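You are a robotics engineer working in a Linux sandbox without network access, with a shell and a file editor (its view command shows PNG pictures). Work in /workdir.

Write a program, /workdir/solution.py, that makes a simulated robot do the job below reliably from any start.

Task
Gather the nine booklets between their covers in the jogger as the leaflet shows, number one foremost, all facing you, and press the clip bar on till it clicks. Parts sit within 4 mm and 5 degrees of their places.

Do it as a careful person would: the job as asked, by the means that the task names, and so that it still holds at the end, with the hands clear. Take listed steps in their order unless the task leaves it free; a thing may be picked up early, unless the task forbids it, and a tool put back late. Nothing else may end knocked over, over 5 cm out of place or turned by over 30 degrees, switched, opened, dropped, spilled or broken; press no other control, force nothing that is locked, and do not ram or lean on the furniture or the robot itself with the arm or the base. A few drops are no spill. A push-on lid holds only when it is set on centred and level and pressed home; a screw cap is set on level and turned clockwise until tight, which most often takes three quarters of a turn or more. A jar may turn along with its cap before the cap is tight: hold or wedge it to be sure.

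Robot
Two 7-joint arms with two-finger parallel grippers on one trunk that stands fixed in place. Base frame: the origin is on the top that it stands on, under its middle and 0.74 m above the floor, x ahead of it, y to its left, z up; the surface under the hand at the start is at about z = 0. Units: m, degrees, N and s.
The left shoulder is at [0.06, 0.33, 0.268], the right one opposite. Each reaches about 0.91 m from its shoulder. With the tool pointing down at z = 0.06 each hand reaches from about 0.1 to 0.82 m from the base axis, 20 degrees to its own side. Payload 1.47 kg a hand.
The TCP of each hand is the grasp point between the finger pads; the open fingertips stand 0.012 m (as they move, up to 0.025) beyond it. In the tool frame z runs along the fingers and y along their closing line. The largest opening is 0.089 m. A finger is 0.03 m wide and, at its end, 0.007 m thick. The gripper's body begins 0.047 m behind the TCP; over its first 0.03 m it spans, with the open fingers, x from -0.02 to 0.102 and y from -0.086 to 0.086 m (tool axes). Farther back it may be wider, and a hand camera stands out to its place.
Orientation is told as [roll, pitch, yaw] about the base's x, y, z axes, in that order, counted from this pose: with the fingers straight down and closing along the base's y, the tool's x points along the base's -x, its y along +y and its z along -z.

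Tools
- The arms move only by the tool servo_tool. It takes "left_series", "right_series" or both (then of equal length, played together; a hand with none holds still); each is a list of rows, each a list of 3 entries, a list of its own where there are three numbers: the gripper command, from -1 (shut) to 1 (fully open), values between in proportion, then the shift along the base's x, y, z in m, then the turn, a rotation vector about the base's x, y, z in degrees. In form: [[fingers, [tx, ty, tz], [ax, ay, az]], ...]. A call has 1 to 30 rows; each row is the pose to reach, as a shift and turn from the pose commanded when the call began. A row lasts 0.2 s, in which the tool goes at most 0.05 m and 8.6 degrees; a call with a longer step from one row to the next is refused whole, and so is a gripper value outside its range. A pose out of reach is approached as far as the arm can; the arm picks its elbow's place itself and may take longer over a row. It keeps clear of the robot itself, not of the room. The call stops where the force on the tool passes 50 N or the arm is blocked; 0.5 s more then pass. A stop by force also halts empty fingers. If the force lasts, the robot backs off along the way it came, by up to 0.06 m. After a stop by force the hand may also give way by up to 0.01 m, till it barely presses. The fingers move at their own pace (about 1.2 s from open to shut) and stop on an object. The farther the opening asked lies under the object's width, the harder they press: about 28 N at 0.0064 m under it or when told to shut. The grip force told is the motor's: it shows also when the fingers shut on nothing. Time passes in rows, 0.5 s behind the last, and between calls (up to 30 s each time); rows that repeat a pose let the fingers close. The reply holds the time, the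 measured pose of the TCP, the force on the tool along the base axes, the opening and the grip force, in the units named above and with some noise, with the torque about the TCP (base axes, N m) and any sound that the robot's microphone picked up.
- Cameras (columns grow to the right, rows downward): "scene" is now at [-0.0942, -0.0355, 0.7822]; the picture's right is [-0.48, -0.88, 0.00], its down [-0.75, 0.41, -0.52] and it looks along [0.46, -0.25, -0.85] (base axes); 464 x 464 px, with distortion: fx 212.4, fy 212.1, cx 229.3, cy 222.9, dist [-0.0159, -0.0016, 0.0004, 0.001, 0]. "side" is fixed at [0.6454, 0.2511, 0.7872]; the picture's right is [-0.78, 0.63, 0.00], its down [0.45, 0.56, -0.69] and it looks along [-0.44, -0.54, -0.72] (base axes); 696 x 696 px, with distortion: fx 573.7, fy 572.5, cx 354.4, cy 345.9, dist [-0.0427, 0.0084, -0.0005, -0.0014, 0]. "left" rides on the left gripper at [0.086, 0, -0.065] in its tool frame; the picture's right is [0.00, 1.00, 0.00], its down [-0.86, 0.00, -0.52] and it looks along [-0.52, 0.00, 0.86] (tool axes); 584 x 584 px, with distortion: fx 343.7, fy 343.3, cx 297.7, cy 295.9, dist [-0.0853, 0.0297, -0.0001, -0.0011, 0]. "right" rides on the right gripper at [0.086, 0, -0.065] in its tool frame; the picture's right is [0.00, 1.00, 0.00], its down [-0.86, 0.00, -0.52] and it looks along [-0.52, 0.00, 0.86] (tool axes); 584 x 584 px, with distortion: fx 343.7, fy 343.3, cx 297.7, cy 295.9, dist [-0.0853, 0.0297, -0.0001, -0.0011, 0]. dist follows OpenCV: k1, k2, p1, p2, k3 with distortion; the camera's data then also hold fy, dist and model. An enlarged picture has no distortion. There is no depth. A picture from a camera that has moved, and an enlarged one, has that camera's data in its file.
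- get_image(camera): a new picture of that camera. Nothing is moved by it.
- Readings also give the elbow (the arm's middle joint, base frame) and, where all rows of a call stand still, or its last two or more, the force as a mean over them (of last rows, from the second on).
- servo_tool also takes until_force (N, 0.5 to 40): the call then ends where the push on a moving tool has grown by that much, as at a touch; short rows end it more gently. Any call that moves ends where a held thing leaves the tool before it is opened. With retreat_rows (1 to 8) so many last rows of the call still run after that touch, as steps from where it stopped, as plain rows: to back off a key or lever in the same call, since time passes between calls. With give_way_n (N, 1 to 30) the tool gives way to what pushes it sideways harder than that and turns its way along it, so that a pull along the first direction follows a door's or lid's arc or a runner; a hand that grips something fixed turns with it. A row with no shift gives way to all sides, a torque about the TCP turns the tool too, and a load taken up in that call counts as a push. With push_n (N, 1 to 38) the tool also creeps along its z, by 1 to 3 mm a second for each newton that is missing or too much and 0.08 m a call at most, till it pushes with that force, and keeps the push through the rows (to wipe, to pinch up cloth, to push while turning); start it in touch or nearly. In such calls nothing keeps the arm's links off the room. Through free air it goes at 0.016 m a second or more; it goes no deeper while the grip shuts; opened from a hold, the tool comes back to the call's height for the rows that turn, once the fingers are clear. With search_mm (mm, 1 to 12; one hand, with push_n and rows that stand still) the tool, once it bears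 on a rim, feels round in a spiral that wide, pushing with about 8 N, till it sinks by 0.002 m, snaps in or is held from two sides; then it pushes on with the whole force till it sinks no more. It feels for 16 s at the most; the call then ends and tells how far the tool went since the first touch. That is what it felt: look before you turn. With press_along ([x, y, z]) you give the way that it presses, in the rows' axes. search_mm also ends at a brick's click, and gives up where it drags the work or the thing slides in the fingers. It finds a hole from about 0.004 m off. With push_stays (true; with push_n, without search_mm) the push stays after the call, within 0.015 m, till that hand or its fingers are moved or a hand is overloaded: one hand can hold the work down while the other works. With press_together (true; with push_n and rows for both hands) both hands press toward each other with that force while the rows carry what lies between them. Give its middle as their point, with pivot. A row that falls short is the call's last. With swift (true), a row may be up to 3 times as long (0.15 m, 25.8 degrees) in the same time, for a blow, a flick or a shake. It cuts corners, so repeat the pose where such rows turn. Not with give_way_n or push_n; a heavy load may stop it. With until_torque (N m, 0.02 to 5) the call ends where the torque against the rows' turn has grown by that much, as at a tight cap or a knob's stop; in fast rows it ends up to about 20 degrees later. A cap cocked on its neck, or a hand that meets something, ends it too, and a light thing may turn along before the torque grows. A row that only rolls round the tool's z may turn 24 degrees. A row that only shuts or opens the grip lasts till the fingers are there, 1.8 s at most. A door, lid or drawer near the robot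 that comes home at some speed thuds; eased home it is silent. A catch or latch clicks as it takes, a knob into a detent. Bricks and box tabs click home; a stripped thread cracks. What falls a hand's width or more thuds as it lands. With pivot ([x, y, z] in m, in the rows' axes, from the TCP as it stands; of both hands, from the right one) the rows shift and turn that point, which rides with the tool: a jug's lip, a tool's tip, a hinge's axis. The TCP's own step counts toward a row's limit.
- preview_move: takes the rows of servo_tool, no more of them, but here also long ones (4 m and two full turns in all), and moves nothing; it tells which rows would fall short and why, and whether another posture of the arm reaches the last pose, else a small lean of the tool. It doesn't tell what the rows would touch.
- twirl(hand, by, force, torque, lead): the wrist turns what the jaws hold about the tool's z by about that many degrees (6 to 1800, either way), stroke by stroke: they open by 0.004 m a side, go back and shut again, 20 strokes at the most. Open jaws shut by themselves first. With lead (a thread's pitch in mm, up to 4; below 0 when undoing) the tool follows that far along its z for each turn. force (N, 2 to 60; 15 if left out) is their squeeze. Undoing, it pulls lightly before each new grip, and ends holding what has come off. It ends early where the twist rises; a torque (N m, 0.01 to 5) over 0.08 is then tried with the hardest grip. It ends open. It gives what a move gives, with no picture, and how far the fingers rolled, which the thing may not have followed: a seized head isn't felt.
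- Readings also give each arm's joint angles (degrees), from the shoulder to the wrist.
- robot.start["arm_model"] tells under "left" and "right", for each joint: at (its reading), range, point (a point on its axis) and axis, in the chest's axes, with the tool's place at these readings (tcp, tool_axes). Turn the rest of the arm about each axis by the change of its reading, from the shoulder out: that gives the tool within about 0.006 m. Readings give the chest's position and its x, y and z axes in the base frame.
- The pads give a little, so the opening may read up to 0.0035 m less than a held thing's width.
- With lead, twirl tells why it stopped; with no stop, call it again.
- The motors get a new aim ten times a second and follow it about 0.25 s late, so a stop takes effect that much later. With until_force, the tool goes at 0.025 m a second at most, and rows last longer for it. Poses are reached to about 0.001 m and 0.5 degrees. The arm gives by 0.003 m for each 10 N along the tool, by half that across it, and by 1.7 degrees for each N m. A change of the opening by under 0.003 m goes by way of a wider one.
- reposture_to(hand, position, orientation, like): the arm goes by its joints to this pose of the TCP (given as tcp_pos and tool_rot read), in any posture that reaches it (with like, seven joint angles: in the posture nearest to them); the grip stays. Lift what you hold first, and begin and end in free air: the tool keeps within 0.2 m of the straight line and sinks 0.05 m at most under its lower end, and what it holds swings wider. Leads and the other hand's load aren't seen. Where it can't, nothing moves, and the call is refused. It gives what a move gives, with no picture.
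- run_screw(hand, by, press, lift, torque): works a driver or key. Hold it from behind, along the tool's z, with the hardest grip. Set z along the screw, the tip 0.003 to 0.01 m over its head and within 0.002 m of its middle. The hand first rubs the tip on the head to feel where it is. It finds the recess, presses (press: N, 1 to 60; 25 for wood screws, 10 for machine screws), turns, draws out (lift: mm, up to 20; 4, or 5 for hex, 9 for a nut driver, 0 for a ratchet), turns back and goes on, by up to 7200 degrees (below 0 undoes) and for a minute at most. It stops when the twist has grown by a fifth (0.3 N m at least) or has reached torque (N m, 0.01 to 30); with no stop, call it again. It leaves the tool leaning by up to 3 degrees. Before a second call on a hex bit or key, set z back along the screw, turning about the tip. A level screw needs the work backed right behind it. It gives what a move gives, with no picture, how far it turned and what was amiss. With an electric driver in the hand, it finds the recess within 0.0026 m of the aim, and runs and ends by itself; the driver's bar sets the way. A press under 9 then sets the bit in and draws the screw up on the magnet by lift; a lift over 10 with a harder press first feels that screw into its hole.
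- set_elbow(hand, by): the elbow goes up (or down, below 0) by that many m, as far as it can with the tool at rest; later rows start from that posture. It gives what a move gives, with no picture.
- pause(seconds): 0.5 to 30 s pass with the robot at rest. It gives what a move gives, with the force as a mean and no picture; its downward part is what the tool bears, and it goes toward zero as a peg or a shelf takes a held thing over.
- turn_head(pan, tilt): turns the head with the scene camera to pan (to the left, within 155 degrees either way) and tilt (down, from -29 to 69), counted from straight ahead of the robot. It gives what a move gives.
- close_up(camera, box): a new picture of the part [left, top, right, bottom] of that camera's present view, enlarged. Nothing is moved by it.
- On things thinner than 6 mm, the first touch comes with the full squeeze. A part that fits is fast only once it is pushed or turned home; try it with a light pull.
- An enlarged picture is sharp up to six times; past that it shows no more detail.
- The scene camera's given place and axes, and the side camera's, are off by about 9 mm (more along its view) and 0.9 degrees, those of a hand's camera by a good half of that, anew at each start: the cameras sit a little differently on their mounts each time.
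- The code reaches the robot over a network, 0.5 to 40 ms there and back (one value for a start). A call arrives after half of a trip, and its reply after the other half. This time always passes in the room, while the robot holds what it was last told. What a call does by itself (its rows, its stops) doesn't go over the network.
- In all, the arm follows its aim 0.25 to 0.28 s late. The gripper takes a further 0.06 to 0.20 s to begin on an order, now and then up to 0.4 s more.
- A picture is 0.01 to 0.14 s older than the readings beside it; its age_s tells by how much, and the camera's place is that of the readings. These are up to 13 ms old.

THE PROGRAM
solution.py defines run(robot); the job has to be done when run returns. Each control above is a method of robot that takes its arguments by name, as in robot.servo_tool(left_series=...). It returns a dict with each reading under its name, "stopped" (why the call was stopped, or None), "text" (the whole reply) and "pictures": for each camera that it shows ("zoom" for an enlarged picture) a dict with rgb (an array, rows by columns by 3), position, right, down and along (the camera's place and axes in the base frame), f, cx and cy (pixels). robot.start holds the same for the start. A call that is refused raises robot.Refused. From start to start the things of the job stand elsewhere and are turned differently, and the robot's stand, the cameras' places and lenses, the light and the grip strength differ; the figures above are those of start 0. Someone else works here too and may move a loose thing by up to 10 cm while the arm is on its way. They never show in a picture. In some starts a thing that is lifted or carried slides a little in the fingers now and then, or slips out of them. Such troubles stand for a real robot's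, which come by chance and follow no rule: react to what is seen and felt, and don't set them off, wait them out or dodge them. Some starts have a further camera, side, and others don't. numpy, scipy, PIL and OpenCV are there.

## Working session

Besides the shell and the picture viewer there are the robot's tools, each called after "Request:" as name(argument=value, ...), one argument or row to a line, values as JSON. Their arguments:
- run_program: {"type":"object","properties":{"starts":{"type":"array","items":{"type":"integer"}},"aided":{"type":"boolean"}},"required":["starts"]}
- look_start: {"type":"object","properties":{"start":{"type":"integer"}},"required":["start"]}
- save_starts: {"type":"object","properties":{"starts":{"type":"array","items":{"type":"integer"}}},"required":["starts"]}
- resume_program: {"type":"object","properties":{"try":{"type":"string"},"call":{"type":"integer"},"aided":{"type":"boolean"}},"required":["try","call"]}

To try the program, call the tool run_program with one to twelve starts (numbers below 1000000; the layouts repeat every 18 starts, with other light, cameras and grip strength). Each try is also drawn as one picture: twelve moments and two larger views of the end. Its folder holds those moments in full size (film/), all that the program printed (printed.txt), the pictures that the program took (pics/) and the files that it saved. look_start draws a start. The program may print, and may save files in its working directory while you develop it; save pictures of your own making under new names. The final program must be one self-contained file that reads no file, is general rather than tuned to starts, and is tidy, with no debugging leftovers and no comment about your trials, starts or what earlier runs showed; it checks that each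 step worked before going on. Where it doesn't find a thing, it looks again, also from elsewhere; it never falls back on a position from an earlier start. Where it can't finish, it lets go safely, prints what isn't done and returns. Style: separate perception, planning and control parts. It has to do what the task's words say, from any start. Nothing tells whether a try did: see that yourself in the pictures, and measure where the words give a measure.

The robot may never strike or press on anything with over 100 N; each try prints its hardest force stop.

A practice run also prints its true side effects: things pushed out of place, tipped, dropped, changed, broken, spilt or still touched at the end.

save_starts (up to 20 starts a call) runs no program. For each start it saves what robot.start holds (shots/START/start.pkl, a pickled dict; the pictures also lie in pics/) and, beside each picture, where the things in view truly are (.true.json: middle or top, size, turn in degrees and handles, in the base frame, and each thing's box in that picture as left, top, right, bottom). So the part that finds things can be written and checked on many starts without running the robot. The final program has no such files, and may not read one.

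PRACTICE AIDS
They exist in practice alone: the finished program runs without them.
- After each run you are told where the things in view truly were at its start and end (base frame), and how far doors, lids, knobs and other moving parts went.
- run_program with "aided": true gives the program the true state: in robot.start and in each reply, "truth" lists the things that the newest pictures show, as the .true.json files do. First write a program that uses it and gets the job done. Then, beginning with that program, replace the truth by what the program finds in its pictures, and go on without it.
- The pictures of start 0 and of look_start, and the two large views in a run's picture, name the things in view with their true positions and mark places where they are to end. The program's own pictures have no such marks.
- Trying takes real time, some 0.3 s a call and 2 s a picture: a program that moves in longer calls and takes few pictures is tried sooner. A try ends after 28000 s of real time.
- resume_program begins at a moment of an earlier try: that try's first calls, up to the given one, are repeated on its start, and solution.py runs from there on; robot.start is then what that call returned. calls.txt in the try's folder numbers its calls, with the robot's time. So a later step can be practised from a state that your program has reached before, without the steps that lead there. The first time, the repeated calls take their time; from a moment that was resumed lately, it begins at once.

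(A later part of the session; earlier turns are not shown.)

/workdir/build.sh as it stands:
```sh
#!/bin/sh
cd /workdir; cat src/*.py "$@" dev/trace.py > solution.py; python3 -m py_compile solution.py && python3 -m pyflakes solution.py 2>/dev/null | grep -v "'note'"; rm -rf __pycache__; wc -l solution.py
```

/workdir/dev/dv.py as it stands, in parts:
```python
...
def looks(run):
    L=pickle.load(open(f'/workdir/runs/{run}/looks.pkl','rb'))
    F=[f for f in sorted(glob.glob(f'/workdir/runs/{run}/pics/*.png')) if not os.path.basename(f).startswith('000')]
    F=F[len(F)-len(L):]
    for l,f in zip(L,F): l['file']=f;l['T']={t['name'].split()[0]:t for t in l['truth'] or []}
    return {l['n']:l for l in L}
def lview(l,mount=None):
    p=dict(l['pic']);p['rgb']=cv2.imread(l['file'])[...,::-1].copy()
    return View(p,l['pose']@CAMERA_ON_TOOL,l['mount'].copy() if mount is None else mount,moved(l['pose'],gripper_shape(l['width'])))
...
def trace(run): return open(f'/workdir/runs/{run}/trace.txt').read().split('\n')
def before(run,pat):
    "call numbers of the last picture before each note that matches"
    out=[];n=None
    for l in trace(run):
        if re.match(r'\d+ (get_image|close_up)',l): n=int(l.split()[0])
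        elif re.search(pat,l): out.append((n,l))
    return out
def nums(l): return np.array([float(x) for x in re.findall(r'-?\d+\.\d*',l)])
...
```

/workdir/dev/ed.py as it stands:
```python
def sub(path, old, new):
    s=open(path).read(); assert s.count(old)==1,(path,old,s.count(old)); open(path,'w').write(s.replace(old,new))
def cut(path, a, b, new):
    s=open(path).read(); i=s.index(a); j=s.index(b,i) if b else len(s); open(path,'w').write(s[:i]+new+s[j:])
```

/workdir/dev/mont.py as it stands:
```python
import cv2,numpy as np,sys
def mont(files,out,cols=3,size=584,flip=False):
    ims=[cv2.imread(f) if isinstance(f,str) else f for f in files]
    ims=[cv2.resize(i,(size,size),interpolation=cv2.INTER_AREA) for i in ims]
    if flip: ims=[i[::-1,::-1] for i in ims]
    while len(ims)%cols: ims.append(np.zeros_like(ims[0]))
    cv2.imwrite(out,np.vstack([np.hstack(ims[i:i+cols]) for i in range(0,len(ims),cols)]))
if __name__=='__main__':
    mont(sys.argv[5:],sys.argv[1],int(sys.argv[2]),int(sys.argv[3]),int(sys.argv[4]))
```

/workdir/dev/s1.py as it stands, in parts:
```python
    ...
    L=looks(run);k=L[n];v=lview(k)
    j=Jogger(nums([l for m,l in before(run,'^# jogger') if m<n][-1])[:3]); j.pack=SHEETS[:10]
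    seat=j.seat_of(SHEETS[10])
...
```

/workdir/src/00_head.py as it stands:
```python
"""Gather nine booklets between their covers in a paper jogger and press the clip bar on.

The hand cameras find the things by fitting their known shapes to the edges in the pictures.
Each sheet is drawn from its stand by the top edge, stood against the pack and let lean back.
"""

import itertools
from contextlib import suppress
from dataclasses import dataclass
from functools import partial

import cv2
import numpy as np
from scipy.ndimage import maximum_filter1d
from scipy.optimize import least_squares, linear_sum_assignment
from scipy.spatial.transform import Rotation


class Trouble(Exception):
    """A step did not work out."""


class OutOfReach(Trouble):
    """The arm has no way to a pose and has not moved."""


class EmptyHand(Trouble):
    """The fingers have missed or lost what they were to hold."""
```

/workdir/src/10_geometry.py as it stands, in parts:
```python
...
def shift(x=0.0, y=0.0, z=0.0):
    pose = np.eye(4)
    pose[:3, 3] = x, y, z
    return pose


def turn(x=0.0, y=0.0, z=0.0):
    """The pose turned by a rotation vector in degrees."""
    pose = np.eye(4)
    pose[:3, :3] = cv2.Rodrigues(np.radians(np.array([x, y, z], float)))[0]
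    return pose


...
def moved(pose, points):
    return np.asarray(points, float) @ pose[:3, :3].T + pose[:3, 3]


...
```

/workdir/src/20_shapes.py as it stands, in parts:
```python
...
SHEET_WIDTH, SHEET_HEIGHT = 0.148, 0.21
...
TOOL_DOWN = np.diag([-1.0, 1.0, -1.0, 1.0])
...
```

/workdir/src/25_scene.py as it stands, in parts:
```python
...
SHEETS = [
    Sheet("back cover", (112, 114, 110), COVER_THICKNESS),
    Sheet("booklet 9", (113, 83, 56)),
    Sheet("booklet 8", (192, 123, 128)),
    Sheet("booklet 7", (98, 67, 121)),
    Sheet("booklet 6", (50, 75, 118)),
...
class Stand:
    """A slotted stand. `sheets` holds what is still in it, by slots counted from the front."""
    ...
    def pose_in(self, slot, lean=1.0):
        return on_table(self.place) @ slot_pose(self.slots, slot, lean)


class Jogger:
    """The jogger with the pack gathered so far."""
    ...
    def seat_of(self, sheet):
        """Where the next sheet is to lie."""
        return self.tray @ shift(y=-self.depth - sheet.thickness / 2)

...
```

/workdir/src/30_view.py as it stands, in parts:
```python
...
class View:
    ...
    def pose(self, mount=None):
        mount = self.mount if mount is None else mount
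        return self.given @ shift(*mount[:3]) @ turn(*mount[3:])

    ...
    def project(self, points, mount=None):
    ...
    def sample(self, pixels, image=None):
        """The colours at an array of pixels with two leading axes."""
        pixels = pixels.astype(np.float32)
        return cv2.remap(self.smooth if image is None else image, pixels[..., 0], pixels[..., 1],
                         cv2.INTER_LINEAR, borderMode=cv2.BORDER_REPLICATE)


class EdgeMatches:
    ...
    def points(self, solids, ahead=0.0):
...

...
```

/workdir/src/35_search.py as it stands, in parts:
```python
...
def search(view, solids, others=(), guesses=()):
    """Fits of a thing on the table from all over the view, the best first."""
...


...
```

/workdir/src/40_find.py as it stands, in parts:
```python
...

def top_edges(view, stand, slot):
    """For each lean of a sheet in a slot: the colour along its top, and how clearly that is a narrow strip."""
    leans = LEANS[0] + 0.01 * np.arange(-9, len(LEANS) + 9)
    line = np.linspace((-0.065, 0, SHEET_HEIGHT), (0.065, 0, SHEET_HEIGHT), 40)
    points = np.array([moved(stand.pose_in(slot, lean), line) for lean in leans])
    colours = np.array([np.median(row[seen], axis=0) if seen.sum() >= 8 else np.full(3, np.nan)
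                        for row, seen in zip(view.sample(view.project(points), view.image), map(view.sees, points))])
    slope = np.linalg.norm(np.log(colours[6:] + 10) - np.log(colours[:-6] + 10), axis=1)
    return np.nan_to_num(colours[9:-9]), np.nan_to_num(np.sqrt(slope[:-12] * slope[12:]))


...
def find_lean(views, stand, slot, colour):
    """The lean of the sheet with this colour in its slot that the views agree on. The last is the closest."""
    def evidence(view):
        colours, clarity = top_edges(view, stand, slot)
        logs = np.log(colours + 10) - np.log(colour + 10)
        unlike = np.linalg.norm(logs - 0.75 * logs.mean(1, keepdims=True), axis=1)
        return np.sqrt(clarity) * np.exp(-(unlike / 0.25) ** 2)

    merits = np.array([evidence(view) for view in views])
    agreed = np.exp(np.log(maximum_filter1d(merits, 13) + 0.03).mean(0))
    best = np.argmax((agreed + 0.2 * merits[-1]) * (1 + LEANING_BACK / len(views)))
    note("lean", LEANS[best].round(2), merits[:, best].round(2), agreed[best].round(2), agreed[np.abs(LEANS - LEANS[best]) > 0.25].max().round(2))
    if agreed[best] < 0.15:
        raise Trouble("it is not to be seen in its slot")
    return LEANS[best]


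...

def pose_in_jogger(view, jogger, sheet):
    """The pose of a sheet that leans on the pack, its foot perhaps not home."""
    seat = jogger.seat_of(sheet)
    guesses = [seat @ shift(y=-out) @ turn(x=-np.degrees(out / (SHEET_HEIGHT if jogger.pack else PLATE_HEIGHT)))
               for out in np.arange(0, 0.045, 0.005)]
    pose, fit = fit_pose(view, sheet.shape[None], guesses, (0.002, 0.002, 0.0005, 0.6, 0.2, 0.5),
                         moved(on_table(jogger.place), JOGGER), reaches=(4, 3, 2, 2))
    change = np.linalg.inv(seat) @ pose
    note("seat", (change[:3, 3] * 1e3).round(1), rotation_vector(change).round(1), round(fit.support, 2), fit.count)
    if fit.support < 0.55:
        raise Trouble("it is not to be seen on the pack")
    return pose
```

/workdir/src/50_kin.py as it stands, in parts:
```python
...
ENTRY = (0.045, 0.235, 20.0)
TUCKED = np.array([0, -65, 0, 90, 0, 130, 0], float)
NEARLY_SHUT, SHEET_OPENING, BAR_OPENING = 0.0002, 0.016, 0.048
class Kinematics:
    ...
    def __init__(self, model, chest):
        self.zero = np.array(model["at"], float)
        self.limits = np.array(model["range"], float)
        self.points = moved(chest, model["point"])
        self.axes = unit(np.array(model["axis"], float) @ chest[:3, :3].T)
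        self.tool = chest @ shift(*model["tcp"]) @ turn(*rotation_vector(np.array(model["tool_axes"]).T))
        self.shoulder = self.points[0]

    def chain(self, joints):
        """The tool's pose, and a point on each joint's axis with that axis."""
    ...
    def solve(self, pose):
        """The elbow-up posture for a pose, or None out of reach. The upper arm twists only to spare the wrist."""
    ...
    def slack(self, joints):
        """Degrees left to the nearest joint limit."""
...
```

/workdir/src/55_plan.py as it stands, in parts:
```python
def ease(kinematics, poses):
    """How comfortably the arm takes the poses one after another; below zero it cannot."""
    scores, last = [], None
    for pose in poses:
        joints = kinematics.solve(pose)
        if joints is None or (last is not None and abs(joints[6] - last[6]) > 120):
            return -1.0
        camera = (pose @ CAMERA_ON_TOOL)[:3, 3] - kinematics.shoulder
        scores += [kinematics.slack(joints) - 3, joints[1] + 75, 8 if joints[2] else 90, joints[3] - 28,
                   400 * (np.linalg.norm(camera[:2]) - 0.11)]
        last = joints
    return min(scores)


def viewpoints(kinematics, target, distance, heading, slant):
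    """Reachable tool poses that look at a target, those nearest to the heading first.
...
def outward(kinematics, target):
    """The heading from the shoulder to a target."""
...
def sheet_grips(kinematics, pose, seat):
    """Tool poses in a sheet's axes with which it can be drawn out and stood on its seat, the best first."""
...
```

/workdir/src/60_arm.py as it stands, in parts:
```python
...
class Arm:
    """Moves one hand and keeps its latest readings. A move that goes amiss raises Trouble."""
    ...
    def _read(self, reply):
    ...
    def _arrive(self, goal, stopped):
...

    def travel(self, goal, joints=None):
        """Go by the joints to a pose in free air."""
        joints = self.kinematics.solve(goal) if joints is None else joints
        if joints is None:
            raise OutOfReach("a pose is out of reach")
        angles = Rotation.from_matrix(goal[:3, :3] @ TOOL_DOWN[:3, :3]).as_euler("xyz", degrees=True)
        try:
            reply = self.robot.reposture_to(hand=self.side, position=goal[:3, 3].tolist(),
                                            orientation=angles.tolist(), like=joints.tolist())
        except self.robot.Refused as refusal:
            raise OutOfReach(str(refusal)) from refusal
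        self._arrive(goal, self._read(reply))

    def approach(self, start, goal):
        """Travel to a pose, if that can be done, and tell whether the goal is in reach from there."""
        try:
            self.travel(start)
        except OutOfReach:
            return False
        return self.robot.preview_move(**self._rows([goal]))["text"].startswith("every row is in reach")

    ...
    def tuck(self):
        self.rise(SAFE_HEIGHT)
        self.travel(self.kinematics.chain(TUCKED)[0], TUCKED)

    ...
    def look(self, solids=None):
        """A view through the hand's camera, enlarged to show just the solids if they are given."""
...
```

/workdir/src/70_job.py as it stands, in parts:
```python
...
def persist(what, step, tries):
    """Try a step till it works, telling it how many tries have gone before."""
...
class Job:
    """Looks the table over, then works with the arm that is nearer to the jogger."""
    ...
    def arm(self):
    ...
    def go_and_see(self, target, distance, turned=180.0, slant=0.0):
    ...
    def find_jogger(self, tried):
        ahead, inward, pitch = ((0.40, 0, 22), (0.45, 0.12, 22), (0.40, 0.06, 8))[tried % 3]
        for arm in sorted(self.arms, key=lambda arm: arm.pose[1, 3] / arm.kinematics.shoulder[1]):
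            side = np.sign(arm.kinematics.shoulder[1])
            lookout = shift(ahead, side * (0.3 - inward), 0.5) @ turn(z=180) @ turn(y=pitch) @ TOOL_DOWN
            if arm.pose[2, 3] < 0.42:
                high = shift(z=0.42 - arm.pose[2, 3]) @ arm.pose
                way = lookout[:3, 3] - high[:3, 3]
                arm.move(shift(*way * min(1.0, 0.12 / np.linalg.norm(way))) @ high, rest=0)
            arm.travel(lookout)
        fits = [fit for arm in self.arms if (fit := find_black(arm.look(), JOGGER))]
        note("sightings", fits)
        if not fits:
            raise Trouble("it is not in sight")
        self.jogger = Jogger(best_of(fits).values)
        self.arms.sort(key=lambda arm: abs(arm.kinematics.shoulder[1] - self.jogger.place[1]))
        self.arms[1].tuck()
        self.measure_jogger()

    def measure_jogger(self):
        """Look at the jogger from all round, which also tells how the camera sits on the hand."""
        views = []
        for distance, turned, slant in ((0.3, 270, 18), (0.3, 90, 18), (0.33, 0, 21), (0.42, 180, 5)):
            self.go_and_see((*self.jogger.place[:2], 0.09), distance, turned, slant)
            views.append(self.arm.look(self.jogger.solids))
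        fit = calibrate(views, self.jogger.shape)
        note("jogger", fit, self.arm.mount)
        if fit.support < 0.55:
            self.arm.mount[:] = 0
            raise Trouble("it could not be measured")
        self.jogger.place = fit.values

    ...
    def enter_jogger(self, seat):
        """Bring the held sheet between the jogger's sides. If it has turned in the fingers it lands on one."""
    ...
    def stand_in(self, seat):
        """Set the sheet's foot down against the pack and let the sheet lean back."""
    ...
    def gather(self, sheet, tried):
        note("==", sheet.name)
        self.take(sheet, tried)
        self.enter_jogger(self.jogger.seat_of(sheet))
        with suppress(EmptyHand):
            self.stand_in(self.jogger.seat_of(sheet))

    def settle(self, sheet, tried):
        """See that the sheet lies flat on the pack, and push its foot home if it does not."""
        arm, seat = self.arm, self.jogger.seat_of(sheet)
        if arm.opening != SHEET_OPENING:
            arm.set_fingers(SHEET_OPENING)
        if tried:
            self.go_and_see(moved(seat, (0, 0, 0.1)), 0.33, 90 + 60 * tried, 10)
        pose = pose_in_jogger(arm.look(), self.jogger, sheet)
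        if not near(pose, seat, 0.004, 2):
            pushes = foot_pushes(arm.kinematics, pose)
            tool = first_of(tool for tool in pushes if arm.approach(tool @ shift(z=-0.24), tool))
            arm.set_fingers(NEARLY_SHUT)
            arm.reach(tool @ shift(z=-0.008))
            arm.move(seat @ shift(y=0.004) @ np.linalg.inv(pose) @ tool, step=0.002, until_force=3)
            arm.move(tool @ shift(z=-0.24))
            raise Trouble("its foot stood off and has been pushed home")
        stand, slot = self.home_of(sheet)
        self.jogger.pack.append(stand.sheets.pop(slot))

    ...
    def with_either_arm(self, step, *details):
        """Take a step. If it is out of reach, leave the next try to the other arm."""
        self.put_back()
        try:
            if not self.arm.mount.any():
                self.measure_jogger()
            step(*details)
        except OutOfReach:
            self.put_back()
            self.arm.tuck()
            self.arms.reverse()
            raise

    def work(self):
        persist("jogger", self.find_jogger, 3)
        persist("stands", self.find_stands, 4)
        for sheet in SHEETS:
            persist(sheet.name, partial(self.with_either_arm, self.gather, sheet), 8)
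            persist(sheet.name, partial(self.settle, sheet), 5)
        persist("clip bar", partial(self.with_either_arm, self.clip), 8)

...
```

```bash
cd /workdir && cat > /tmp/e.py <<'E'
exec(open('dev/ed.py').read())
J='src/70_job.py'
sub('src/50_kin.py','[0, -65, 0, 90, 0, 130, 0]','[0, -55, 0, 120, 0, 135, 0]')
sub('src/50_kin.py','''        self.shoulder = self.points[0]
''','''        self.shoulder = self.points[0]
        self.elbow_room = 0.03      # outside the shoulder, where a wall may stand
''')
sub('src/55_plan.py','''        scores += [kinematics.slack(joints) - 3, joints[1] + 75, 8 if joints[2] else 90, joints[3] - 28,
                   400 * (np.linalg.norm(camera[:2]) - 0.11)]''','''        elbow = abs(kinematics.chain(joints)[1][3, 1]) - abs(kinematics.shoulder[1])
        scores += [kinematics.slack(joints) - 3, joints[1] + 75, 8 if joints[2] else 90, joints[3] - 28,
                   400 * (np.linalg.norm(camera[:2]) - 0.11), 4000 * (kinematics.elbow_room - elbow)]''')
sub(J,'''        self.arms[1].tuck()
''','''        self.arms[1].tuck()
        self.arm.kinematics.elbow_room = 0.3
''')
sub(J,'''        for distance, turned, slant in ((0.3, 270, 18), (0.3, 90, 18), (0.33, 0, 21), (0.42, 180, 5)):
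            self.go_and_see((*self.jogger.place[:2], 0.09), distance, turned, slant)
''','''        for aside, *viewpoint in ((0, 0.3, 270, 18), (0, 0.3, 90, 18), (0, 0.33, 0, 21),
                                  (0.12, 0.42, 180, 5), (-0.12, 0.42, 180, 5)):
            self.go_and_see((self.jogger.place[0], self.jogger.place[1] + aside, 0.09), *viewpoint)
''')
sub(J,'''            self.arm.tuck()
            self.arms.reverse()
''','''            self.arm.tuck()
            self.arm.mount[:] = 0
            self.arms.reverse()
''')
sub(J,'persist(sheet.name, partial(self.settle, sheet), 5)','persist(sheet.name, partial(self.with_either_arm, self.settle, sheet), 5)')
cut('src/60_arm.py','    def travel(','    def approach(','''    def _reposture(self, goal, joints):
        angles = Rotation.from_matrix(goal[:3, :3] @ TOOL_DOWN[:3, :3]).as_euler("xyz", degrees=True)
        try:
            reply = self.robot.reposture_to(hand=self.side, position=goal[:3, 3].tolist(),
                                            orientation=angles.tolist(), like=joints.tolist())
        except self.robot.Refused as refusal:
            raise OutOfReach(str(refusal)) from refusal
        self._arrive(goal, self._read(reply))

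    def travel(self, goal):
        """Go by the joints to a pose in free air, in stages if it cannot be done at once."""
        joints = self.kinematics.solve(goal)
        if joints is None:
            raise OutOfReach("a pose is out of reach")
        try:
            self._reposture(goal, joints)
        except OutOfReach:
            for stage in np.linspace(self.joints, joints, 5)[1:-1]:
                self._reposture(self.kinematics.chain(stage)[0], stage)
            self._reposture(goal, joints)

''')
sub('src/60_arm.py','self.travel(self.kinematics.chain(TUCKED)[0], TUCKED)','self.travel(self.kinematics.chain(TUCKED)[0])')
sub('src/00_head.py','The arm has no way to a pose and has not moved.','The arm has no way to a pose.')
E
python3 /tmp/e.py; cat > dev/k6.py <<'E'
import sys; sys.path.insert(0,'dev')
exec(open('dev/dv.py').read())
class R: start=pickle.load(open('shots/0/start.pkl','rb'))
for s in ('left','right'):
    K=Arm(R,s).kinematics; print(K.solve(K.chain(TUCKED)[0]))
K=Arm(R,'left').kinematics
for jp,sp in (((.35,-.1,124.5),(.37,.2,-55)),((.35,-.1,-69),(.39,.27,-55)),((.3,-.13,-137),(.41,.1,-50)),((.35,-.21,148),(.44,.1,-50)),((.35,-.05,-90),(.35,.25,-70))):
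    j=Jogger(np.array(jp));s=Stand(5);s.place=np.array(sp)
    print([len(sheet_grips(K,s.pose_in(i),j.seat_of(SHEETS[1]))) for i in range(5)],[next((m for m in (0,15,-15,30,-30) if next(viewpoints(K,(jp[0],jp[1]+a,.09),d,outward(K,jp)+tu,sl+m),None) is not None),None) for a,d,tu,sl in ((0, 0.3, 270, 18), (0, 0.3, 90, 18), (0, 0.33, 0, 21),(0.12, 0.42, 180, 5), (-0.12, 0.42, 180, 5))])
E
python3 dev/k6.py
```

```text
[  0.0001 -55.0013   0.     120.0182   0.0001 134.9818   0.0002]
[  0.     -55.0013   0.     120.0183   0.     134.9818   0.    ]
[1, 1, 3, 3, 3] [0, 0, 0, 0, 0]
[4, 4, 4, 4, 4] [0, 0, 0, 0, 0]
[2, 2, 4, 4, 4] [0, 0, 0, 0, 0]
[2, 2, 2, 2, 2] [0, 0, 0, 0, -15]
[2, 2, 4, 4, 4] [0, 0, 0, 0, 0]
```

```bash
cd /workdir && grep -H "left the tool" runs/*/trace.txt | cut -c1-130; grep -h -A14 "fingers are empty" runs/01[235]*/trace.txt | grep "# lean"; grep -h "# height" runs/015*/trace.txt | awk '{print $3}' | sort -n | tr '\n' ' '
```

```text
runs/008_start8/trace.txt:32 servo r 72.9  [0.4088,-0.3672,0.3864] [-4.6,0.2,-112.2] [-0.1,0.2,2.6] [0.03,-0.09,0.03] 0.0 22.4 [-4
runs/011_start0/trace.txt:72 servo r 116.5  [0.2411,-0.4795,0.3706] [4.4,0.3,87.4] [-0.8,-0.2,2.5] [-0.08,-0.1,0.02] 0.0 22.9 [-36
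runs/011_start0/trace.txt:#! booklet 8: stopped in row 7 (right hand): the held thing left the tool
runs/012_start2/trace.txt:70 servo r 121.3  [0.414,-0.3719,0.393] [-4.7,0.2,-108.5] [0.1,-1.0,1.9] [-0.04,-0.1,-0.01] 0.0002 22.5 
runs/012_start2/trace.txt:#! booklet 8: stopped in row 8 (right hand): the held thing left the tool
runs/012_start5/trace.txt:103 servo r 182.0  [0.234,-0.4603,0.3793] [4.6,0.1,65.5] [-1.7,-0.5,1.2] [-0.01,-0.06,0.01] 0.0 22.8 [-3
runs/012_start5/trace.txt:#! booklet 6: stopped in row 7 (right hand): the held thing left the tool
runs/012_start5/trace.txt:231 servo r 413.9  [0.2136,-0.26,0.2119] [0.5,-19.1,-112.2] [-0.6,-0.4,0.6] [-0.01,0.04,-0.05] 0.0002 15
runs/012_start5/trace.txt:#! clip bar: stopped in row 7 (right hand): the held thing left the tool
runs/013_start5/trace.txt:153 servo r 301.8  [0.3623,-0.5203,0.3267] [-4.5,-0.2,-114.4] [-0.1,0.7,3.4] [0.02,-0.05,0.0] 0.0 22.5 [
runs/013_start7/trace.txt:136 servo r 263.8  [0.248,0.0807,0.3349] [-5.2,0.7,-99.2] [-0.4,0.0,1.7] [-0.01,-0.03,0.0] 0.0002 22.3 [
runs/014_start16/trace.txt:87 servo r 165.6  [0.2851,-0.4554,0.3268] [-4.8,-0.2,-54.1] [-0.1,0.2,-0.6] [-0.01,-0.02,-0.04] 0.0 22.
runs/015_start15/trace.txt:185 servo r 389.5  [0.3015,0.0465,0.3294] [4.7,-0.3,117.8] [-0.4,0.1,2.3] [-0.01,-0.03,-0.04] 0.0 23.1 
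-0.3 -0.2 -0.0 -0.0 0.0 0.1 0.1 0.2 0.3 0.3 0.3 0.3 0.4 0.5 0.5 0.5 0.5 0.5 0.5 0.5 0.5 0.6 0.6 0.6 0.7 0.7 0.7 0.8 0.8 0.8 0.8 0.8 0.8 0.9 1.0 1.0 1.0 1.0 1.0 1.0 1.1 1.1 1.1 1.2 1.4 1.4 1.5 1.6 1.6 1.6 1.7 1.7 3.9 3.9 4.0 4.1 4.1 4.1 4.2 4.2 4.6 4.7 4.8 4.8 4.8 4.9 4.9 5.0 5.7 5.7 6.2 6.3 7.6 7.7 9.8 9.8 12.3 12.3 15.5 15.8 39.1 39.3 39.3 39.3 39.4 39.5 39.5 39.6 39.6 39.6 39.7 39.7 39.7 39.7 39.7 39.7 39.8 39.8 39.8 39.8 39.9 39.9 39.9 39.9 39.9 39.9 39.9 39.9 40.0 40.1 40.1 40.1 40.1 40.1 40.1 40.2 40.2 40.2 40.2 40.2 40.2 40.2 40.3 40.3 40.3 40.4 40.4 40.4 40.4 40.4 40.4 40.4 40.5 40.5 40.6 40.7 40.7 40.8 40.8 40.8 40.8 40.9 40.9 40.9 40.9 41.1 
```

```bash
cd /workdir && cat > /tmp/e.py <<'E'
exec(open('dev/ed.py').read())
J='src/70_job.py';F='src/40_find.py'
sub('src/60_arm.py','''                self._reposture(self.kinematics.chain(stage)[0], stage)
''','''                pose = self.kinematics.chain(stage)[0]
                pose[2, 3] = max(pose[2, 3], min(self.aim[2, 3], goal[2, 3]))
                self._reposture(pose, stage)
''')
sub(J,'''        self.enter_jogger(self.jogger.seat_of(sheet))
        with suppress(EmptyHand):
            self.stand_in(self.jogger.seat_of(sheet))
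''','''        with suppress(EmptyHand):
            self.enter_jogger(self.jogger.seat_of(sheet))
            self.stand_in(self.jogger.seat_of(sheet))
        persist(f"{sheet.name} in the jogger", partial(self.settle, sheet), 5)
''')
sub(J,'''            persist(sheet.name, partial(self.with_either_arm, self.settle, sheet), 5)
''','')
sub(F,'''def top_edges(''','''def top_edge_colours(view, poses):
    """For each pose of a sheet, the colour along its top edge (not a number where that is hidden)."""
    line = np.linspace((-0.065, 0, SHEET_HEIGHT), (0.065, 0, SHEET_HEIGHT), 40)
    points = np.array([moved(pose, line) for pose in poses])
    return np.array([np.median(row[seen], axis=0) if seen.sum() >= 8 else np.full(3, np.nan)
                     for row, seen in zip(view.sample(view.project(points), view.image), map(view.sees, points))])


def likeness(colours, colour):
    """From 0 to 1: how like the colours are to this one, with little regard to brightness."""
    logs = np.log(np.nan_to_num(colours) + 10) - np.log(colour + 10)
    return np.exp(-(np.linalg.norm(logs - 0.75 * logs.mean(1, keepdims=True), axis=1) / 0.25) ** 2)


def top_edges(''')
cut(F,'''    line = np.linspace((-0.065, 0, SHEET_HEIGHT), (0.065, 0, SHEET_HEIGHT), 40)
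    points = np.array([moved(stand''','    slope = ','''    colours = top_edge_colours(view, [stand.pose_in(slot, lean) for lean in leans])
''')
cut(F,'        logs = np.log(colours + 10) - np.log(colour + 10)','\n    merits =','''        return np.sqrt(clarity) * likeness(colours, colour)
''')
E
python3 /tmp/e.py; cat > dev/s2.py <<'E'
import sys; sys.path.insert(0,'dev')
exec(open('dev/dv.py').read())
note=lambda *a:0
for run in sorted(os.listdir('runs')):
    if run[:3] not in ('013','014','015') or not before(run,'^# seat'): continue
    L=looks(run); C=np.array(eval(re.search(r'\[\[.*?\]\]',before(run,'^# colours')[-1][1])[0]),float)
    pos=[];neg=[];n=None
    for l in trace(run):
        if re.match(r'\d+ (get_image|close_up)',l): n=int(l.split()[0])
        elif l.startswith('# jogger'): jp=nums(l)[:3]
        elif l.startswith('# == ') and 'bar' not in l: i=[s.name for s in SHEETS].index(l[5:])
        elif l.startswith('# seat'):
            j=Jogger(jp);j.pack=SHEETS[:i];v=lview(L[n]);a=nums(l)
            p=j.seat_of(SHEETS[i])@shift(*a[:3]/1e3)@turn(*a[3:6])
            c=top_edge_colours(v,[p@shift(y=y) for y in np.linspace(-.002,.002,9)])
            pos.append(likeness(c,C[i]).max())
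            if i<10: neg.append(likeness(c,C[i+1]).max())
    print(run,'pos',(np.array(pos)*100).astype(int),'neg',(np.array(neg)*100).astype(int))
E
python3 dev/s2.py
```

```text
013_start1 pos [99 88 99 88 99 95 96 97 97 98 87] neg [14 29  2  1 12  3  0 19  3  0]
013_start10 pos [90 79 85 79 79 90 75 93 83 84 84] neg [ 8 12  3  1 10 10  0 23  3  0]
013_start11 pos [96 93 95 96 95 92 89 93 93 93 96] neg [ 8 22  4  1 13 16  0 17  2  0]
013_start2 pos [98 87 97 74 96 99 91 99 94 78 92] neg [17 19  2  1 10 14  0 19  1  0]
013_start5 pos [95 68 98 76 95 98 61 98 66 88 85] neg [ 7 21  3  1 10  5  0 17  1  0]
013_start6 pos [81 64 94 68 89 94 79 92 71 91 86] neg [ 8 16  3  1 11 14  0 23  2  0]
013_start7 pos [99 89 99 93 97 94 90 95 86 95 98] neg [17 20  3  1 11 11  0 19  1  0]
013_start9 pos [99 78 99 80 96 91 89 87 87 95 84] neg [ 8 20  3  1  8 14  0 21  3  0]
014_start11 pos [94 99 93 92 87 88 92 94 74 91 98] neg [10 24  4  3 13  5  0 17  3  0]
014_start16 pos [98 87 98 71] neg [10 21  5  2]
014_start3 pos [99 70 99 82 99 95 72 97 86 92 86] neg [11 24  3  1 15  5  0 18  1  0]
014_start8 pos [99 85 88 88 82 99] neg [ 8 21  3  0  9  0]
015_start12 pos [97 99 69 98 79 93 97 67 99 73 88 77 79] neg [16 10 19  3  1 11 13  0 17  2  0  0]
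015_start13 pos [87 70 90 68 87 78 78 73 44 86 80] neg [11 17  4  1 11 11  0 12  1  0]
015_start15 pos [99 65 99 60 97 93 77 99 81 88 88 82] neg [17 22  3  0 13  1  0 17  1  0]
015_start16 pos [99 80 99 66 95 98 84 98 86 95 74] neg [11 23  4  2 13 15  0 23  2  0]
015_start17 pos [99 98 93 98 50 90 97 78 97 52 46 78 89] neg [20 12 24  4  7 16 14  0 16  2  0  0]
015_start8 pos [98 99 87 94 89 97 99 84 99 88 97 83 91 98] neg [ 7  8 22  3  2  7  9  0 15  2  1  0]
```

```bash
cd /workdir && sed -i 's/pos.append(likeness(c,C\[i\]).max())/K=np.array([likeness(c,x) for x in C]);K*=K==K.max(0);pos.append(K[i].max())/; s/neg.append(likeness(c,C\[i+1\]).max())/neg.append(K[i+1].max())/' dev/s2.py && python3 dev/s2.py
```

```text
013_start1 pos [99 88 99 88 99 95 96 97 97 98 87] neg [0 0 0 0 0 0 0 0 0 0]
013_start10 pos [90 79 85 79 79 90 75 93 83 84 84] neg [1 0 0 0 0 0 0 0 0 0]
013_start11 pos [96 93 95 96 95 92 89 93 93 93 96] neg [3 0 0 0 0 0 0 0 0 0]
013_start2 pos [98 87 97 74 96 99 91 99 94 78 92] neg [17  0  0  0  0  0  0  0  0  0]
013_start5 pos [95 68 98 76 95 98 61 98 66 88 85] neg [3 0 0 0 0 0 0 0 0 0]
013_start6 pos [81 64 94 68 89 94 79 92 71 91 86] neg [4 0 0 0 0 0 0 0 0 0]
013_start7 pos [99 89 99 93 97 94 90 95 86 95 98] neg [17  0  0  0  0  0  0  0  0  0]
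013_start9 pos [99 78 99 80 96 91 89 87 87 95 84] neg [ 2  0  0  0  0 14  0  0  0  0]
014_start11 pos [94 99 93 92 87 88 92 94 74 91 98] neg [1 0 0 0 0 0 0 0 0 0]
014_start16 pos [98 87 98 71] neg [4 0 0 0]
014_start3 pos [99 70 99 82 99 95 72 97 86 92 86] neg [6 0 0 0 0 0 0 0 0 0]
014_start8 pos [99 85 88 88 82 99] neg [7 0 0 0 0 0]
015_start12 pos [97 99 69 98 79 93 97 67 99 73 88 77 79] neg [16  0  0  0  0  0  0  0  0  0  0  0]
015_start13 pos [87 70 90 68 87 78 78 73 44 86 80] neg [7 0 0 0 0 0 0 0 0 0]
015_start15 pos [99 65 99 60 97 93 77 99 81 88 88 82] neg [15  0  0  0  0  0  0  0  0  0]
015_start16 pos [99 80 99 66 95 98 84 98 86 95 74] neg [0 0 0 0 0 0 0 0 0 0]
015_start17 pos [99 98 93 98 50 90 97 78 97 52 41 78 89] neg [19  0  0  0  0  0  0  0  0  0  0  0]
015_start8 pos [98 99 87 94 89 97 99 84 99 88 97 83 91 98] neg [5 0 0 0 0 0 0 0 0 0 0 0]
```

```bash
cd /workdir && cat > /tmp/e.py <<'E'
exec(open('dev/ed.py').read())
J='src/70_job.py';F='src/40_find.py'
sub(F,'def pose_in_jogger(view, jogger, sheet):','def pose_in_jogger(view, jogger, sheet, colours):')
sub(F,'''    if fit.support < 0.55:
        raise Trouble("it is not to be seen on the pack")''','''    strip = top_edge_colours(view, [pose @ shift(y=across) for across in np.linspace(-0.002, 0.002, 9)])
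    rivals = np.max([likeness(strip, colour) for colour in colours.values()], axis=0)
    if fit.support < 0.55 or (likeness(strip, colours[sheet]) < np.maximum(rivals, 0.18)).all():
        raise Trouble("it is not to be seen on the pack")''')
sub(J,'pose_in_jogger(arm.look(), self.jogger, sheet)','pose_in_jogger(arm.look(), self.jogger, sheet, self.colours)')
E
python3 /tmp/e.py; cat > dev/inject3.py <<'E'


_gather = Job.gather
_done = set()
def gather(self, sheet, tried):
    if self.jogger.place[1] > 0 and sheet.name == 'booklet 5' and not _done:
        _done.add(1); raise OutOfReach('injected')
    _gather(self, sheet, tried)
Job.gather = gather
E
./build.sh dev/inject3.py
```

```text
1452 solution.py
```

Request:
run_program(
  starts=[14,15,8,4],
  aided=true,
)

```text
start 14: the program ran to its end; ended at 607 s after 283 calls; force stops 0; side effects: none; picture: runs/017_start14/film.png
truly, at the start (base frame, m): paper jogger middle [0.316, 0.162, 0.082], turned -79.0 degrees; back cover middle [0.376, -0.148, 0.113], turned -121.0 degrees; cells booklet middle [0.3, 0.432, 0.113], turned -113.0 degrees; tissues booklet middle [0.345, -0.129, 0.113], turned -121.0 degrees; computing booklet middle [0.367, 0.405, 0.113], turned -113.0 degrees; statistics booklet middle [0.283, -0.091, 0.113], turned -121.0 degrees; rainfall booklet middle [0.437, -0.185, 0.113], turned -121.0 degrees; chemistry booklet middle [0.234, 0.46, 0.113], turned -113.0 degrees; banking booklet middle [0.406, -0.166, 0.113], turned -121.0 degrees; biology booklet middle [0.334, 0.419, 0.113], turned -113.0 degrees; plants booklet middle [0.314, -0.11, 0.113], turned -121.0 degrees; front cover middle [0.268, 0.446, 0.113], turned -113.0 degrees; clip bar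 middle [0.158, 0.121, 0.011], turned -92.0 degrees; leaflet middle [0.619, 0.091, 0.133], turned -87.0 degrees; long slotted stand middle [0.353, -0.134, 0.024], turned -121.0 degrees; short slotted stand middle [0.293, 0.435, 0.024], turned -113.0 degrees
truly, at the end (base frame, m): paper jogger middle [0.316, 0.162, 0.082], turned -79.0 degrees; back cover middle [0.342, 0.167, 0.121], turned -79.0 degrees; cells booklet middle [0.34, 0.167, 0.122], turned -79.0 degrees; tissues booklet middle [0.338, 0.166, 0.122], turned -79.0 degrees; computing booklet middle [0.336, 0.166, 0.123], turned -79.0 degrees; statistics booklet middle [0.334, 0.165, 0.124], turned -79.0 degrees; rainfall booklet middle [0.332, 0.165, 0.125], turned -79.0 degrees; chemistry booklet middle [0.33, 0.164, 0.125], turned -79.0 degrees; banking booklet middle [0.328, 0.164, 0.126], turned -79.0 degrees; biology booklet middle [0.326, 0.164, 0.127], turned -79.0 degrees; plants booklet middle [0.324, 0.164, 0.128], turned -79.0 degrees; front cover middle [0.322, 0.163, 0.128], turned -79.0 degrees; clip bar middle [0.364, 0.171, 0.215], turned -79.0 degrees; leaflet middle [0.619, 0.091, 0.133], turned -87.0 degrees; short slotted stand middle [0.293, 0.435, 0.024], turned -113.0 degrees
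booklet 5: injected
booklet 4: it is out of reach
Done: the pack is gathered and clipped.

start 15: the program ran to its end; ended at 565 s after 260 calls; force stops 0; side effects: none; picture: runs/017_start15/film.png
truly, at the start (base frame, m): paper jogger middle [0.354, -0.207, 0.082], turned 80.0 degrees; back cover middle [0.306, -0.493, 0.113], turned -122.0 degrees; cells booklet middle [0.354, 0.075, 0.113], turned -62.0 degrees; tissues booklet middle [0.275, -0.473, 0.113], turned -122.0 degrees; computing booklet middle [0.417, 0.109, 0.113], turned -62.0 degrees; statistics booklet middle [0.214, -0.435, 0.113], turned -122.0 degrees; rainfall booklet middle [0.367, -0.53, 0.113], turned -122.0 degrees; chemistry booklet middle [0.29, 0.041, 0.113], turned -62.0 degrees; banking booklet middle [0.336, -0.511, 0.113], turned -122.0 degrees; biology booklet middle [0.386, 0.092, 0.113], turned -62.0 degrees; plants booklet middle [0.244, -0.454, 0.113], turned -122.0 degrees; front cover middle [0.323, 0.059, 0.113], turned -62.0 degrees; clip bar middle [0.202, -0.216, 0.011], turned -81.0 degrees; leaflet middle [0.619, -0.285, 0.133], turned -89.0 degrees; short slotted stand middle [0.347, 0.072, 0.024], turned -62.0 degrees; long slotted stand middle [0.283, -0.479, 0.024], turned -122.0 degrees
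truly, at the end (base frame, m): paper jogger middle [0.354, -0.207, 0.082], turned 80.0 degrees; back cover middle [0.328, -0.203, 0.121], turned 80.0 degrees; cells booklet middle [0.33, -0.203, 0.122], turned 80.0 degrees; tissues booklet middle [0.332, -0.203, 0.122], turned 80.0 degrees; computing booklet middle [0.334, -0.203, 0.123], turned 80.0 degrees; statistics booklet middle [0.336, -0.204, 0.124], turned 80.0 degrees; rainfall booklet middle [0.339, -0.204, 0.125], turned 80.0 degrees; chemistry booklet middle [0.341, -0.205, 0.125], turned 80.0 degrees; banking booklet middle [0.343, -0.205, 0.126], turned 80.0 degrees; biology booklet middle [0.345, -0.205, 0.127], turned 80.0 degrees; plants booklet middle [0.347, -0.206, 0.128], turned 80.0 degrees; front cover middle [0.349, -0.206, 0.128], turned 80.0 degrees; clip bar middle [0.306, -0.199, 0.215], turned 79.0 degrees; short slotted stand middle [0.347, 0.072, 0.024], turned -62.0 degrees; long slotted stand middle [0.284, -0.479, 0.024], turned -122.0 degrees; leaflet middle [0.619, -0.285, 0.133], turned -89.0 degrees
booklet 9: the fingers are empty
Done: the pack is gathered and clipped.

start 8: the program ran to its end; ended at 568 s after 272 calls; force stops 0; side effects: none; picture: runs/017_start8/film.png
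truly, at the start (base frame, m): paper jogger middle [0.35, -0.097, 0.082], turned -69.0 degrees; back cover middle [0.42, -0.372, 0.113], turned -112.0 degrees; cells booklet middle [0.374, 0.171, 0.113], turned -116.0 degrees; tissues booklet middle [0.386, -0.358, 0.113], turned -112.0 degrees; computing booklet middle [0.438, 0.139, 0.113], turned -116.0 degrees; statistics booklet middle [0.32, -0.331, 0.113], turned -112.0 degrees; rainfall booklet middle [0.487, -0.399, 0.113], turned -112.0 degrees; chemistry booklet middle [0.31, 0.203, 0.113], turned -116.0 degrees; banking booklet middle [0.453, -0.385, 0.113], turned -112.0 degrees; biology booklet middle [0.406, 0.155, 0.113], turned -116.0 degrees; plants booklet middle [0.353, -0.344, 0.113], turned -112.0 degrees; front cover middle [0.342, 0.187, 0.113], turned -116.0 degrees; clip bar middle [0.177, -0.028, 0.011], turned -98.0 degrees; long slotted stand middle [0.396, -0.362, 0.024], turned -112.0 degrees; short slotted stand middle [0.367, 0.175, 0.024], turned -116.0 degrees; leaflet middle [0.654, -0.173, 0.133], turned -89.0 degrees
truly, at the end (base frame, m): paper jogger middle [0.35, -0.097, 0.082], turned -69.0 degrees; back cover middle [0.374, -0.088, 0.121], turned -69.0 degrees; cells booklet middle [0.373, -0.089, 0.122], turned -69.0 degrees; tissues booklet middle [0.371, -0.089, 0.123], turned -69.0 degrees; computing booklet middle [0.369, -0.091, 0.123], turned -69.0 degrees; statistics booklet middle [0.367, -0.091, 0.124], turned -69.0 degrees; rainfall booklet middle [0.365, -0.092, 0.125], turned -69.0 degrees; chemistry booklet middle [0.363, -0.093, 0.126], turned -69.0 degrees; banking booklet middle [0.361, -0.094, 0.126], turned -69.0 degrees; biology booklet middle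 [0.359, -0.095, 0.127], turned -69.0 degrees; plants booklet middle [0.357, -0.095, 0.128], turned -69.0 degrees; front cover middle [0.356, -0.096, 0.128], turned -69.0 degrees; clip bar middle [0.396, -0.08, 0.215], turned -68.0 degrees; leaflet middle [0.654, -0.173, 0.133], turned -89.0 degrees; short slotted stand middle [0.367, 0.175, 0.024], turned -116.0 degrees; long slotted stand middle [0.396, -0.362, 0.024], turned -112.0 degrees
booklet 6: the fingers are empty
booklet 1: the fingers are empty
Done: the pack is gathered and clipped.

start 4: the program ran to its end; ended at 519 s after 239 calls; force stops 0; side effects: none; picture: runs/017_start4/film.png
truly, at the start (base frame, m): paper jogger middle [0.339, -0.173, 0.082], turned -93.0 degrees; back cover middle [0.312, -0.458, 0.113], turned -126.0 degrees; cells booklet middle [0.31, 0.063, 0.113], turned -77.0 degrees; tissues booklet middle [0.283, -0.437, 0.113], turned -126.0 degrees; computing booklet middle [0.38, 0.079, 0.113], turned -77.0 degrees; statistics booklet middle [0.225, -0.394, 0.113], turned -126.0 degrees; rainfall booklet middle [0.37, -0.501, 0.113], turned -126.0 degrees; chemistry booklet middle [0.24, 0.047, 0.113], turned -77.0 degrees; banking booklet middle [0.341, -0.48, 0.113], turned -126.0 degrees; biology booklet middle [0.345, 0.071, 0.113], turned -77.0 degrees; plants booklet middle [0.254, -0.415, 0.113], turned -126.0 degrees; front cover middle [0.275, 0.055, 0.113], turned -77.0 degrees; clip bar middle [0.142, -0.095, 0.011], turned -99.0 degrees; leaflet middle [0.572, -0.209, 0.133], turned -95.0 degrees; short slotted stand middle [0.302, 0.061, 0.024], turned -77.0 degrees; long slotted stand middle [0.291, -0.443, 0.024], turned -126.0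 degrees
truly, at the end (base frame, m): paper jogger middle [0.339, -0.173, 0.082], turned -93.0 degrees; back cover middle [0.365, -0.174, 0.121], turned -93.0 degrees; cells booklet middle [0.363, -0.174, 0.122], turned -93.0 degrees; tissues booklet middle [0.361, -0.174, 0.123], turned -93.0 degrees; computing booklet middle [0.359, -0.173, 0.123], turned -93.0 degrees; statistics booklet middle [0.357, -0.174, 0.124], turned -93.0 degrees; rainfall booklet middle [0.355, -0.173, 0.125], turned -93.0 degrees; chemistry booklet middle [0.353, -0.174, 0.125], turned -93.0 degrees; banking booklet middle [0.351, -0.174, 0.126], turned -93.0 degrees; biology booklet middle [0.349, -0.173, 0.127], turned -93.0 degrees; plants booklet middle [0.347, -0.173, 0.128], turned -93.0 degrees; front cover middle [0.345, -0.173, 0.128], turned -93.0 degrees; clip bar middle [0.387, -0.175, 0.215], turned -92.0 degrees; leaflet middle [0.572, -0.209, 0.133], turned -95.0 degrees; short slotted stand middle [0.302, 0.061, 0.024], turned -77.0 degrees; long slotted stand middle [0.291, -0.443, 0.024], turned -126.0 degrees
Done: the pack is gathered and clipped.
```

```bash
cd /workdir && grep -H "leant\|hardest\|REFUSED\|heard" runs/017*/trace.txt | grep -v "until_force': 1[28]" | cut -c1-260; grep -h -A5 REFUSED runs/017_start15/trace.txt | cut -c1-200;  grep -h "# jogger" runs/017*/trace.txt; grep -h "# seat" runs/017*/trace.txt | awk '{print $(NF-1)}' | sort -n | head -5 | tr '\n' ' '; grep -h "left the tool" runs/017*/trace.txt | cut -c1-150; grep -h -A3 "# slide" runs/017*/trace.txt | cut -c1-230
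```

```text
runs/017_start14/trace.txt:# 12 [-0.1 -0.4 -0.4] ['heard: snap']
runs/017_start15/trace.txt:114 reposture_to right REFUSED it found no way there; nothing moved {'position': [0.332, -0.203, 0.465], 'orientation': [0.0, 0.0, -100.465], 'like': [24.952, -27.556, 0.0, 103.342, -0.0, 104.206, -54.584]}
runs/017_start15/trace.txt:# 12 [-0.8 -0.5 -2.9] ['heard: snap']
runs/017_start4/trace.txt:# 18 [-0.  -0.1 -0.5] ['heard: snap']
runs/017_start8/trace.txt:# 18 [-0.4 -0.   0.5] ['heard: snap']
114 reposture_to right REFUSED it found no way there; nothing moved {'position': [0.332, -0.203, 0.465], 'orientation': [0.0, 0.0, -100.465], 'like': [24.952, -27.556, 0.0, 103.342, -0.0, 104.206, -54
115 repos r 233.2  [0.4192,0.0396,0.4831] [-11.1,-19.2,154.2] [0.2,-0.2,-0.7] [-0.02,0.0,0.03] 0.0019 24.5 [31,14,5,61,22,104,69]  
116 repos r 234.9  [0.4003,-0.0415,0.4887] [-13.3,-5.0,-171.2] [-0.6,0.0,-0.5] [-0.02,0.0,-0.02] 0.0019 24.4 [27,0,5,75,15,104,27]  
117 repos r 236.4  [0.3699,-0.1242,0.4827] [-6.4,2.5,-136.3] [0.2,0.0,0.2] [0.01,0.03,0.0] 0.0019 24.0 [26,-14,2,89,8,104,-14]  
118 repos r 237.9  [0.3319,-0.2034,0.4645] [-0.1,0.0,-100.4] [-0.7,-0.4,-0.5] [-0.04,-0.04,-0.01] 0.0019 23.9 [25,-28,0,103,0,104,-55]  
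119 servo r 239.9  [0.3224,-0.2024,0.3313] [8.0,0.2,-100.5] [-0.4,-0.4,-0.4] [-0.02,0.0,0.0] 0.0019 24.0 [25,-42,3,137,-3,79,-51]  
# jogger Fit(values=array([  0.3162,   0.1615, -79.0738]), support=0.7523770989277766, count=4943) [ 0.0033 -0.0034 -0.01   -0.2481 -0.0754 -0.1803]
# jogger Fit(values=array([  0.3165,   0.1618, -79.0325]), support=0.6894832275611967, count=4412) [ 0.0008  0.0017 -0.0055  0.0334 -0.2902  0.0973]
# jogger Fit(values=array([  0.3163,   0.1614, -79.1095]), support=0.7583179297597042, count=4328) [ 0.0032 -0.0034 -0.0093 -0.191  -0.0516 -0.136 ]
# jogger Fit(values=array([ 0.3543, -0.2075, 79.5348]), support=0.8121965430180618, count=5149) [ 0.003  -0.0053  0.002  -0.0353  0.5262 -0.0293]
# jogger Fit(values=array([  0.3385,  -0.1726, -92.4823]), support=0.7829034080210883, count=5311) [-0.0005  0.0016  0.0022 -0.4094 -0.2282  0.1008]
# jogger Fit(values=array([  0.3499,  -0.0978, -68.65  ]), support=0.8032420346562326, count=5367) [-0.002   0.      0.0053 -0.2162  0.32   -0.1204]
0.68 0.72 0.74 0.75 0.76 65 servo r 125.2  [0.3639,0.0807,0.3345] [4.9,-0.3,117.9] [-0.9,0.2,2.7] [0.02,-0.02,0.0] 0.0 22.4 [50,10,2,86,2,88,115] STOP ['stopped in row 7 (righ
114 servo r 238.9  [0.3307,-0.3335,0.3436] [-5.0,0.0,-112.0] [-0.6,-0.3,0.4] [0.0,0.03,0.04] 0.0 22.7 [-1,-36,-1,129,1,92,-70] STOP ['stopped in row 8
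210 servo r 441.5  [0.3633,-0.3493,0.338] [5.0,-0.3,68.0] [-0.8,-0.8,0.2] [-0.01,0.06,0.02] 0.0 22.1 [-7,-30,1,126,2,89,106] STOP ['stopped in row 7 (
# slide [-0.6  0.2 -0.8] [-0.1  0.3 -0. ] 0.92 268
278 servo l 597.3  [0.3819,0.1729,0.2626] [20.2,-9.4,97.4] [0.4,-0.5,0.1] [0.01,-0.01,0.0] 0.0281 27.5 [26,-4,-2,114,3,92,-57]  
279 servo l 601.8 {'until_force': 12} [0.3718,0.1715,0.2362] [20.4,-9.3,97.5] [-0.1,0.5,-0.2] [0.02,0.06,-0.02] 0.0281 27.6 [26,-5,-2,119,3,88,-57] STOP ['heard: snap', 'stopped in row 20 (left hand): touch']
# 12 [-0.1 -0.4 -0.4] ['heard: snap']
--
# slide [ 0.5  0.4 -3. ] [0.1 2.8 0.1] 0.91 159
255 servo r 555.3  [0.2879,-0.1957,0.264] [21.6,21.4,-92.5] [-1.0,0.0,-0.1] [-0.01,0.03,-0.04] 0.0278 28.3 [31,-76,-5,170,1,56,-55]  
256 servo r 560.0 {'until_force': 12} [0.2987,-0.1984,0.2358] [21.7,21.0,-92.8] [-0.3,-0.5,-0.8] [0.02,-0.1,-0.09] 0.0285 27.9 [30,-73,-7,174,0,50,-56] STOP ['heard: snap', 'stopped in row 21 (right hand): touch']
# 12 [-0.8 -0.5 -2.9] ['heard: snap']
--
# slide [ 0.1  0.4 -0.2] [ 0.   0.4 -0. ] 0.88 273
233 servo r 508.5  [0.4047,-0.1751,0.2619] [-20.5,-9.7,-88.7] [1.1,-0.2,0.1] [-0.01,-0.02,0.01] 0.0277 27.6 [27,0,-3,109,0,93,-65]  
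234 servo r 511.6 {'until_force': 12} [0.3992,-0.1754,0.2478] [-20.1,-9.6,-88.8] [0.0,0.2,-1.4] [0.01,-0.01,0.01] 0.0277 28.3 [27,-1,-3,113,0,90,-65] STOP ['stopped in row 13 (right hand): touch']
# 12 [ 0.2 -0.1 12.7] []
--
# slide [ 0.2 -0.1  0.3] [-0.  -0.4  0.3] 0.94 251
266 servo r 556.8  [0.4112,-0.0728,0.2619] [-20.2,0.3,-68.6] [-0.1,-0.2,-0.6] [0.03,0.03,0.02] 0.0281 27.5 [32,9,2,99,4,92,-78]  
267 servo r 559.8 {'until_force': 12} [0.4072,-0.075,0.2488] [-19.6,0.2,-68.7] [-0.7,-1.1,0.3] [-0.03,-0.01,0.01] 0.0281 28.0 [32,8,2,102,4,89,-78] STOP ['stopped in row 13 (right hand): touch']
# 12 [-0.1  0.5 14.5] []
```

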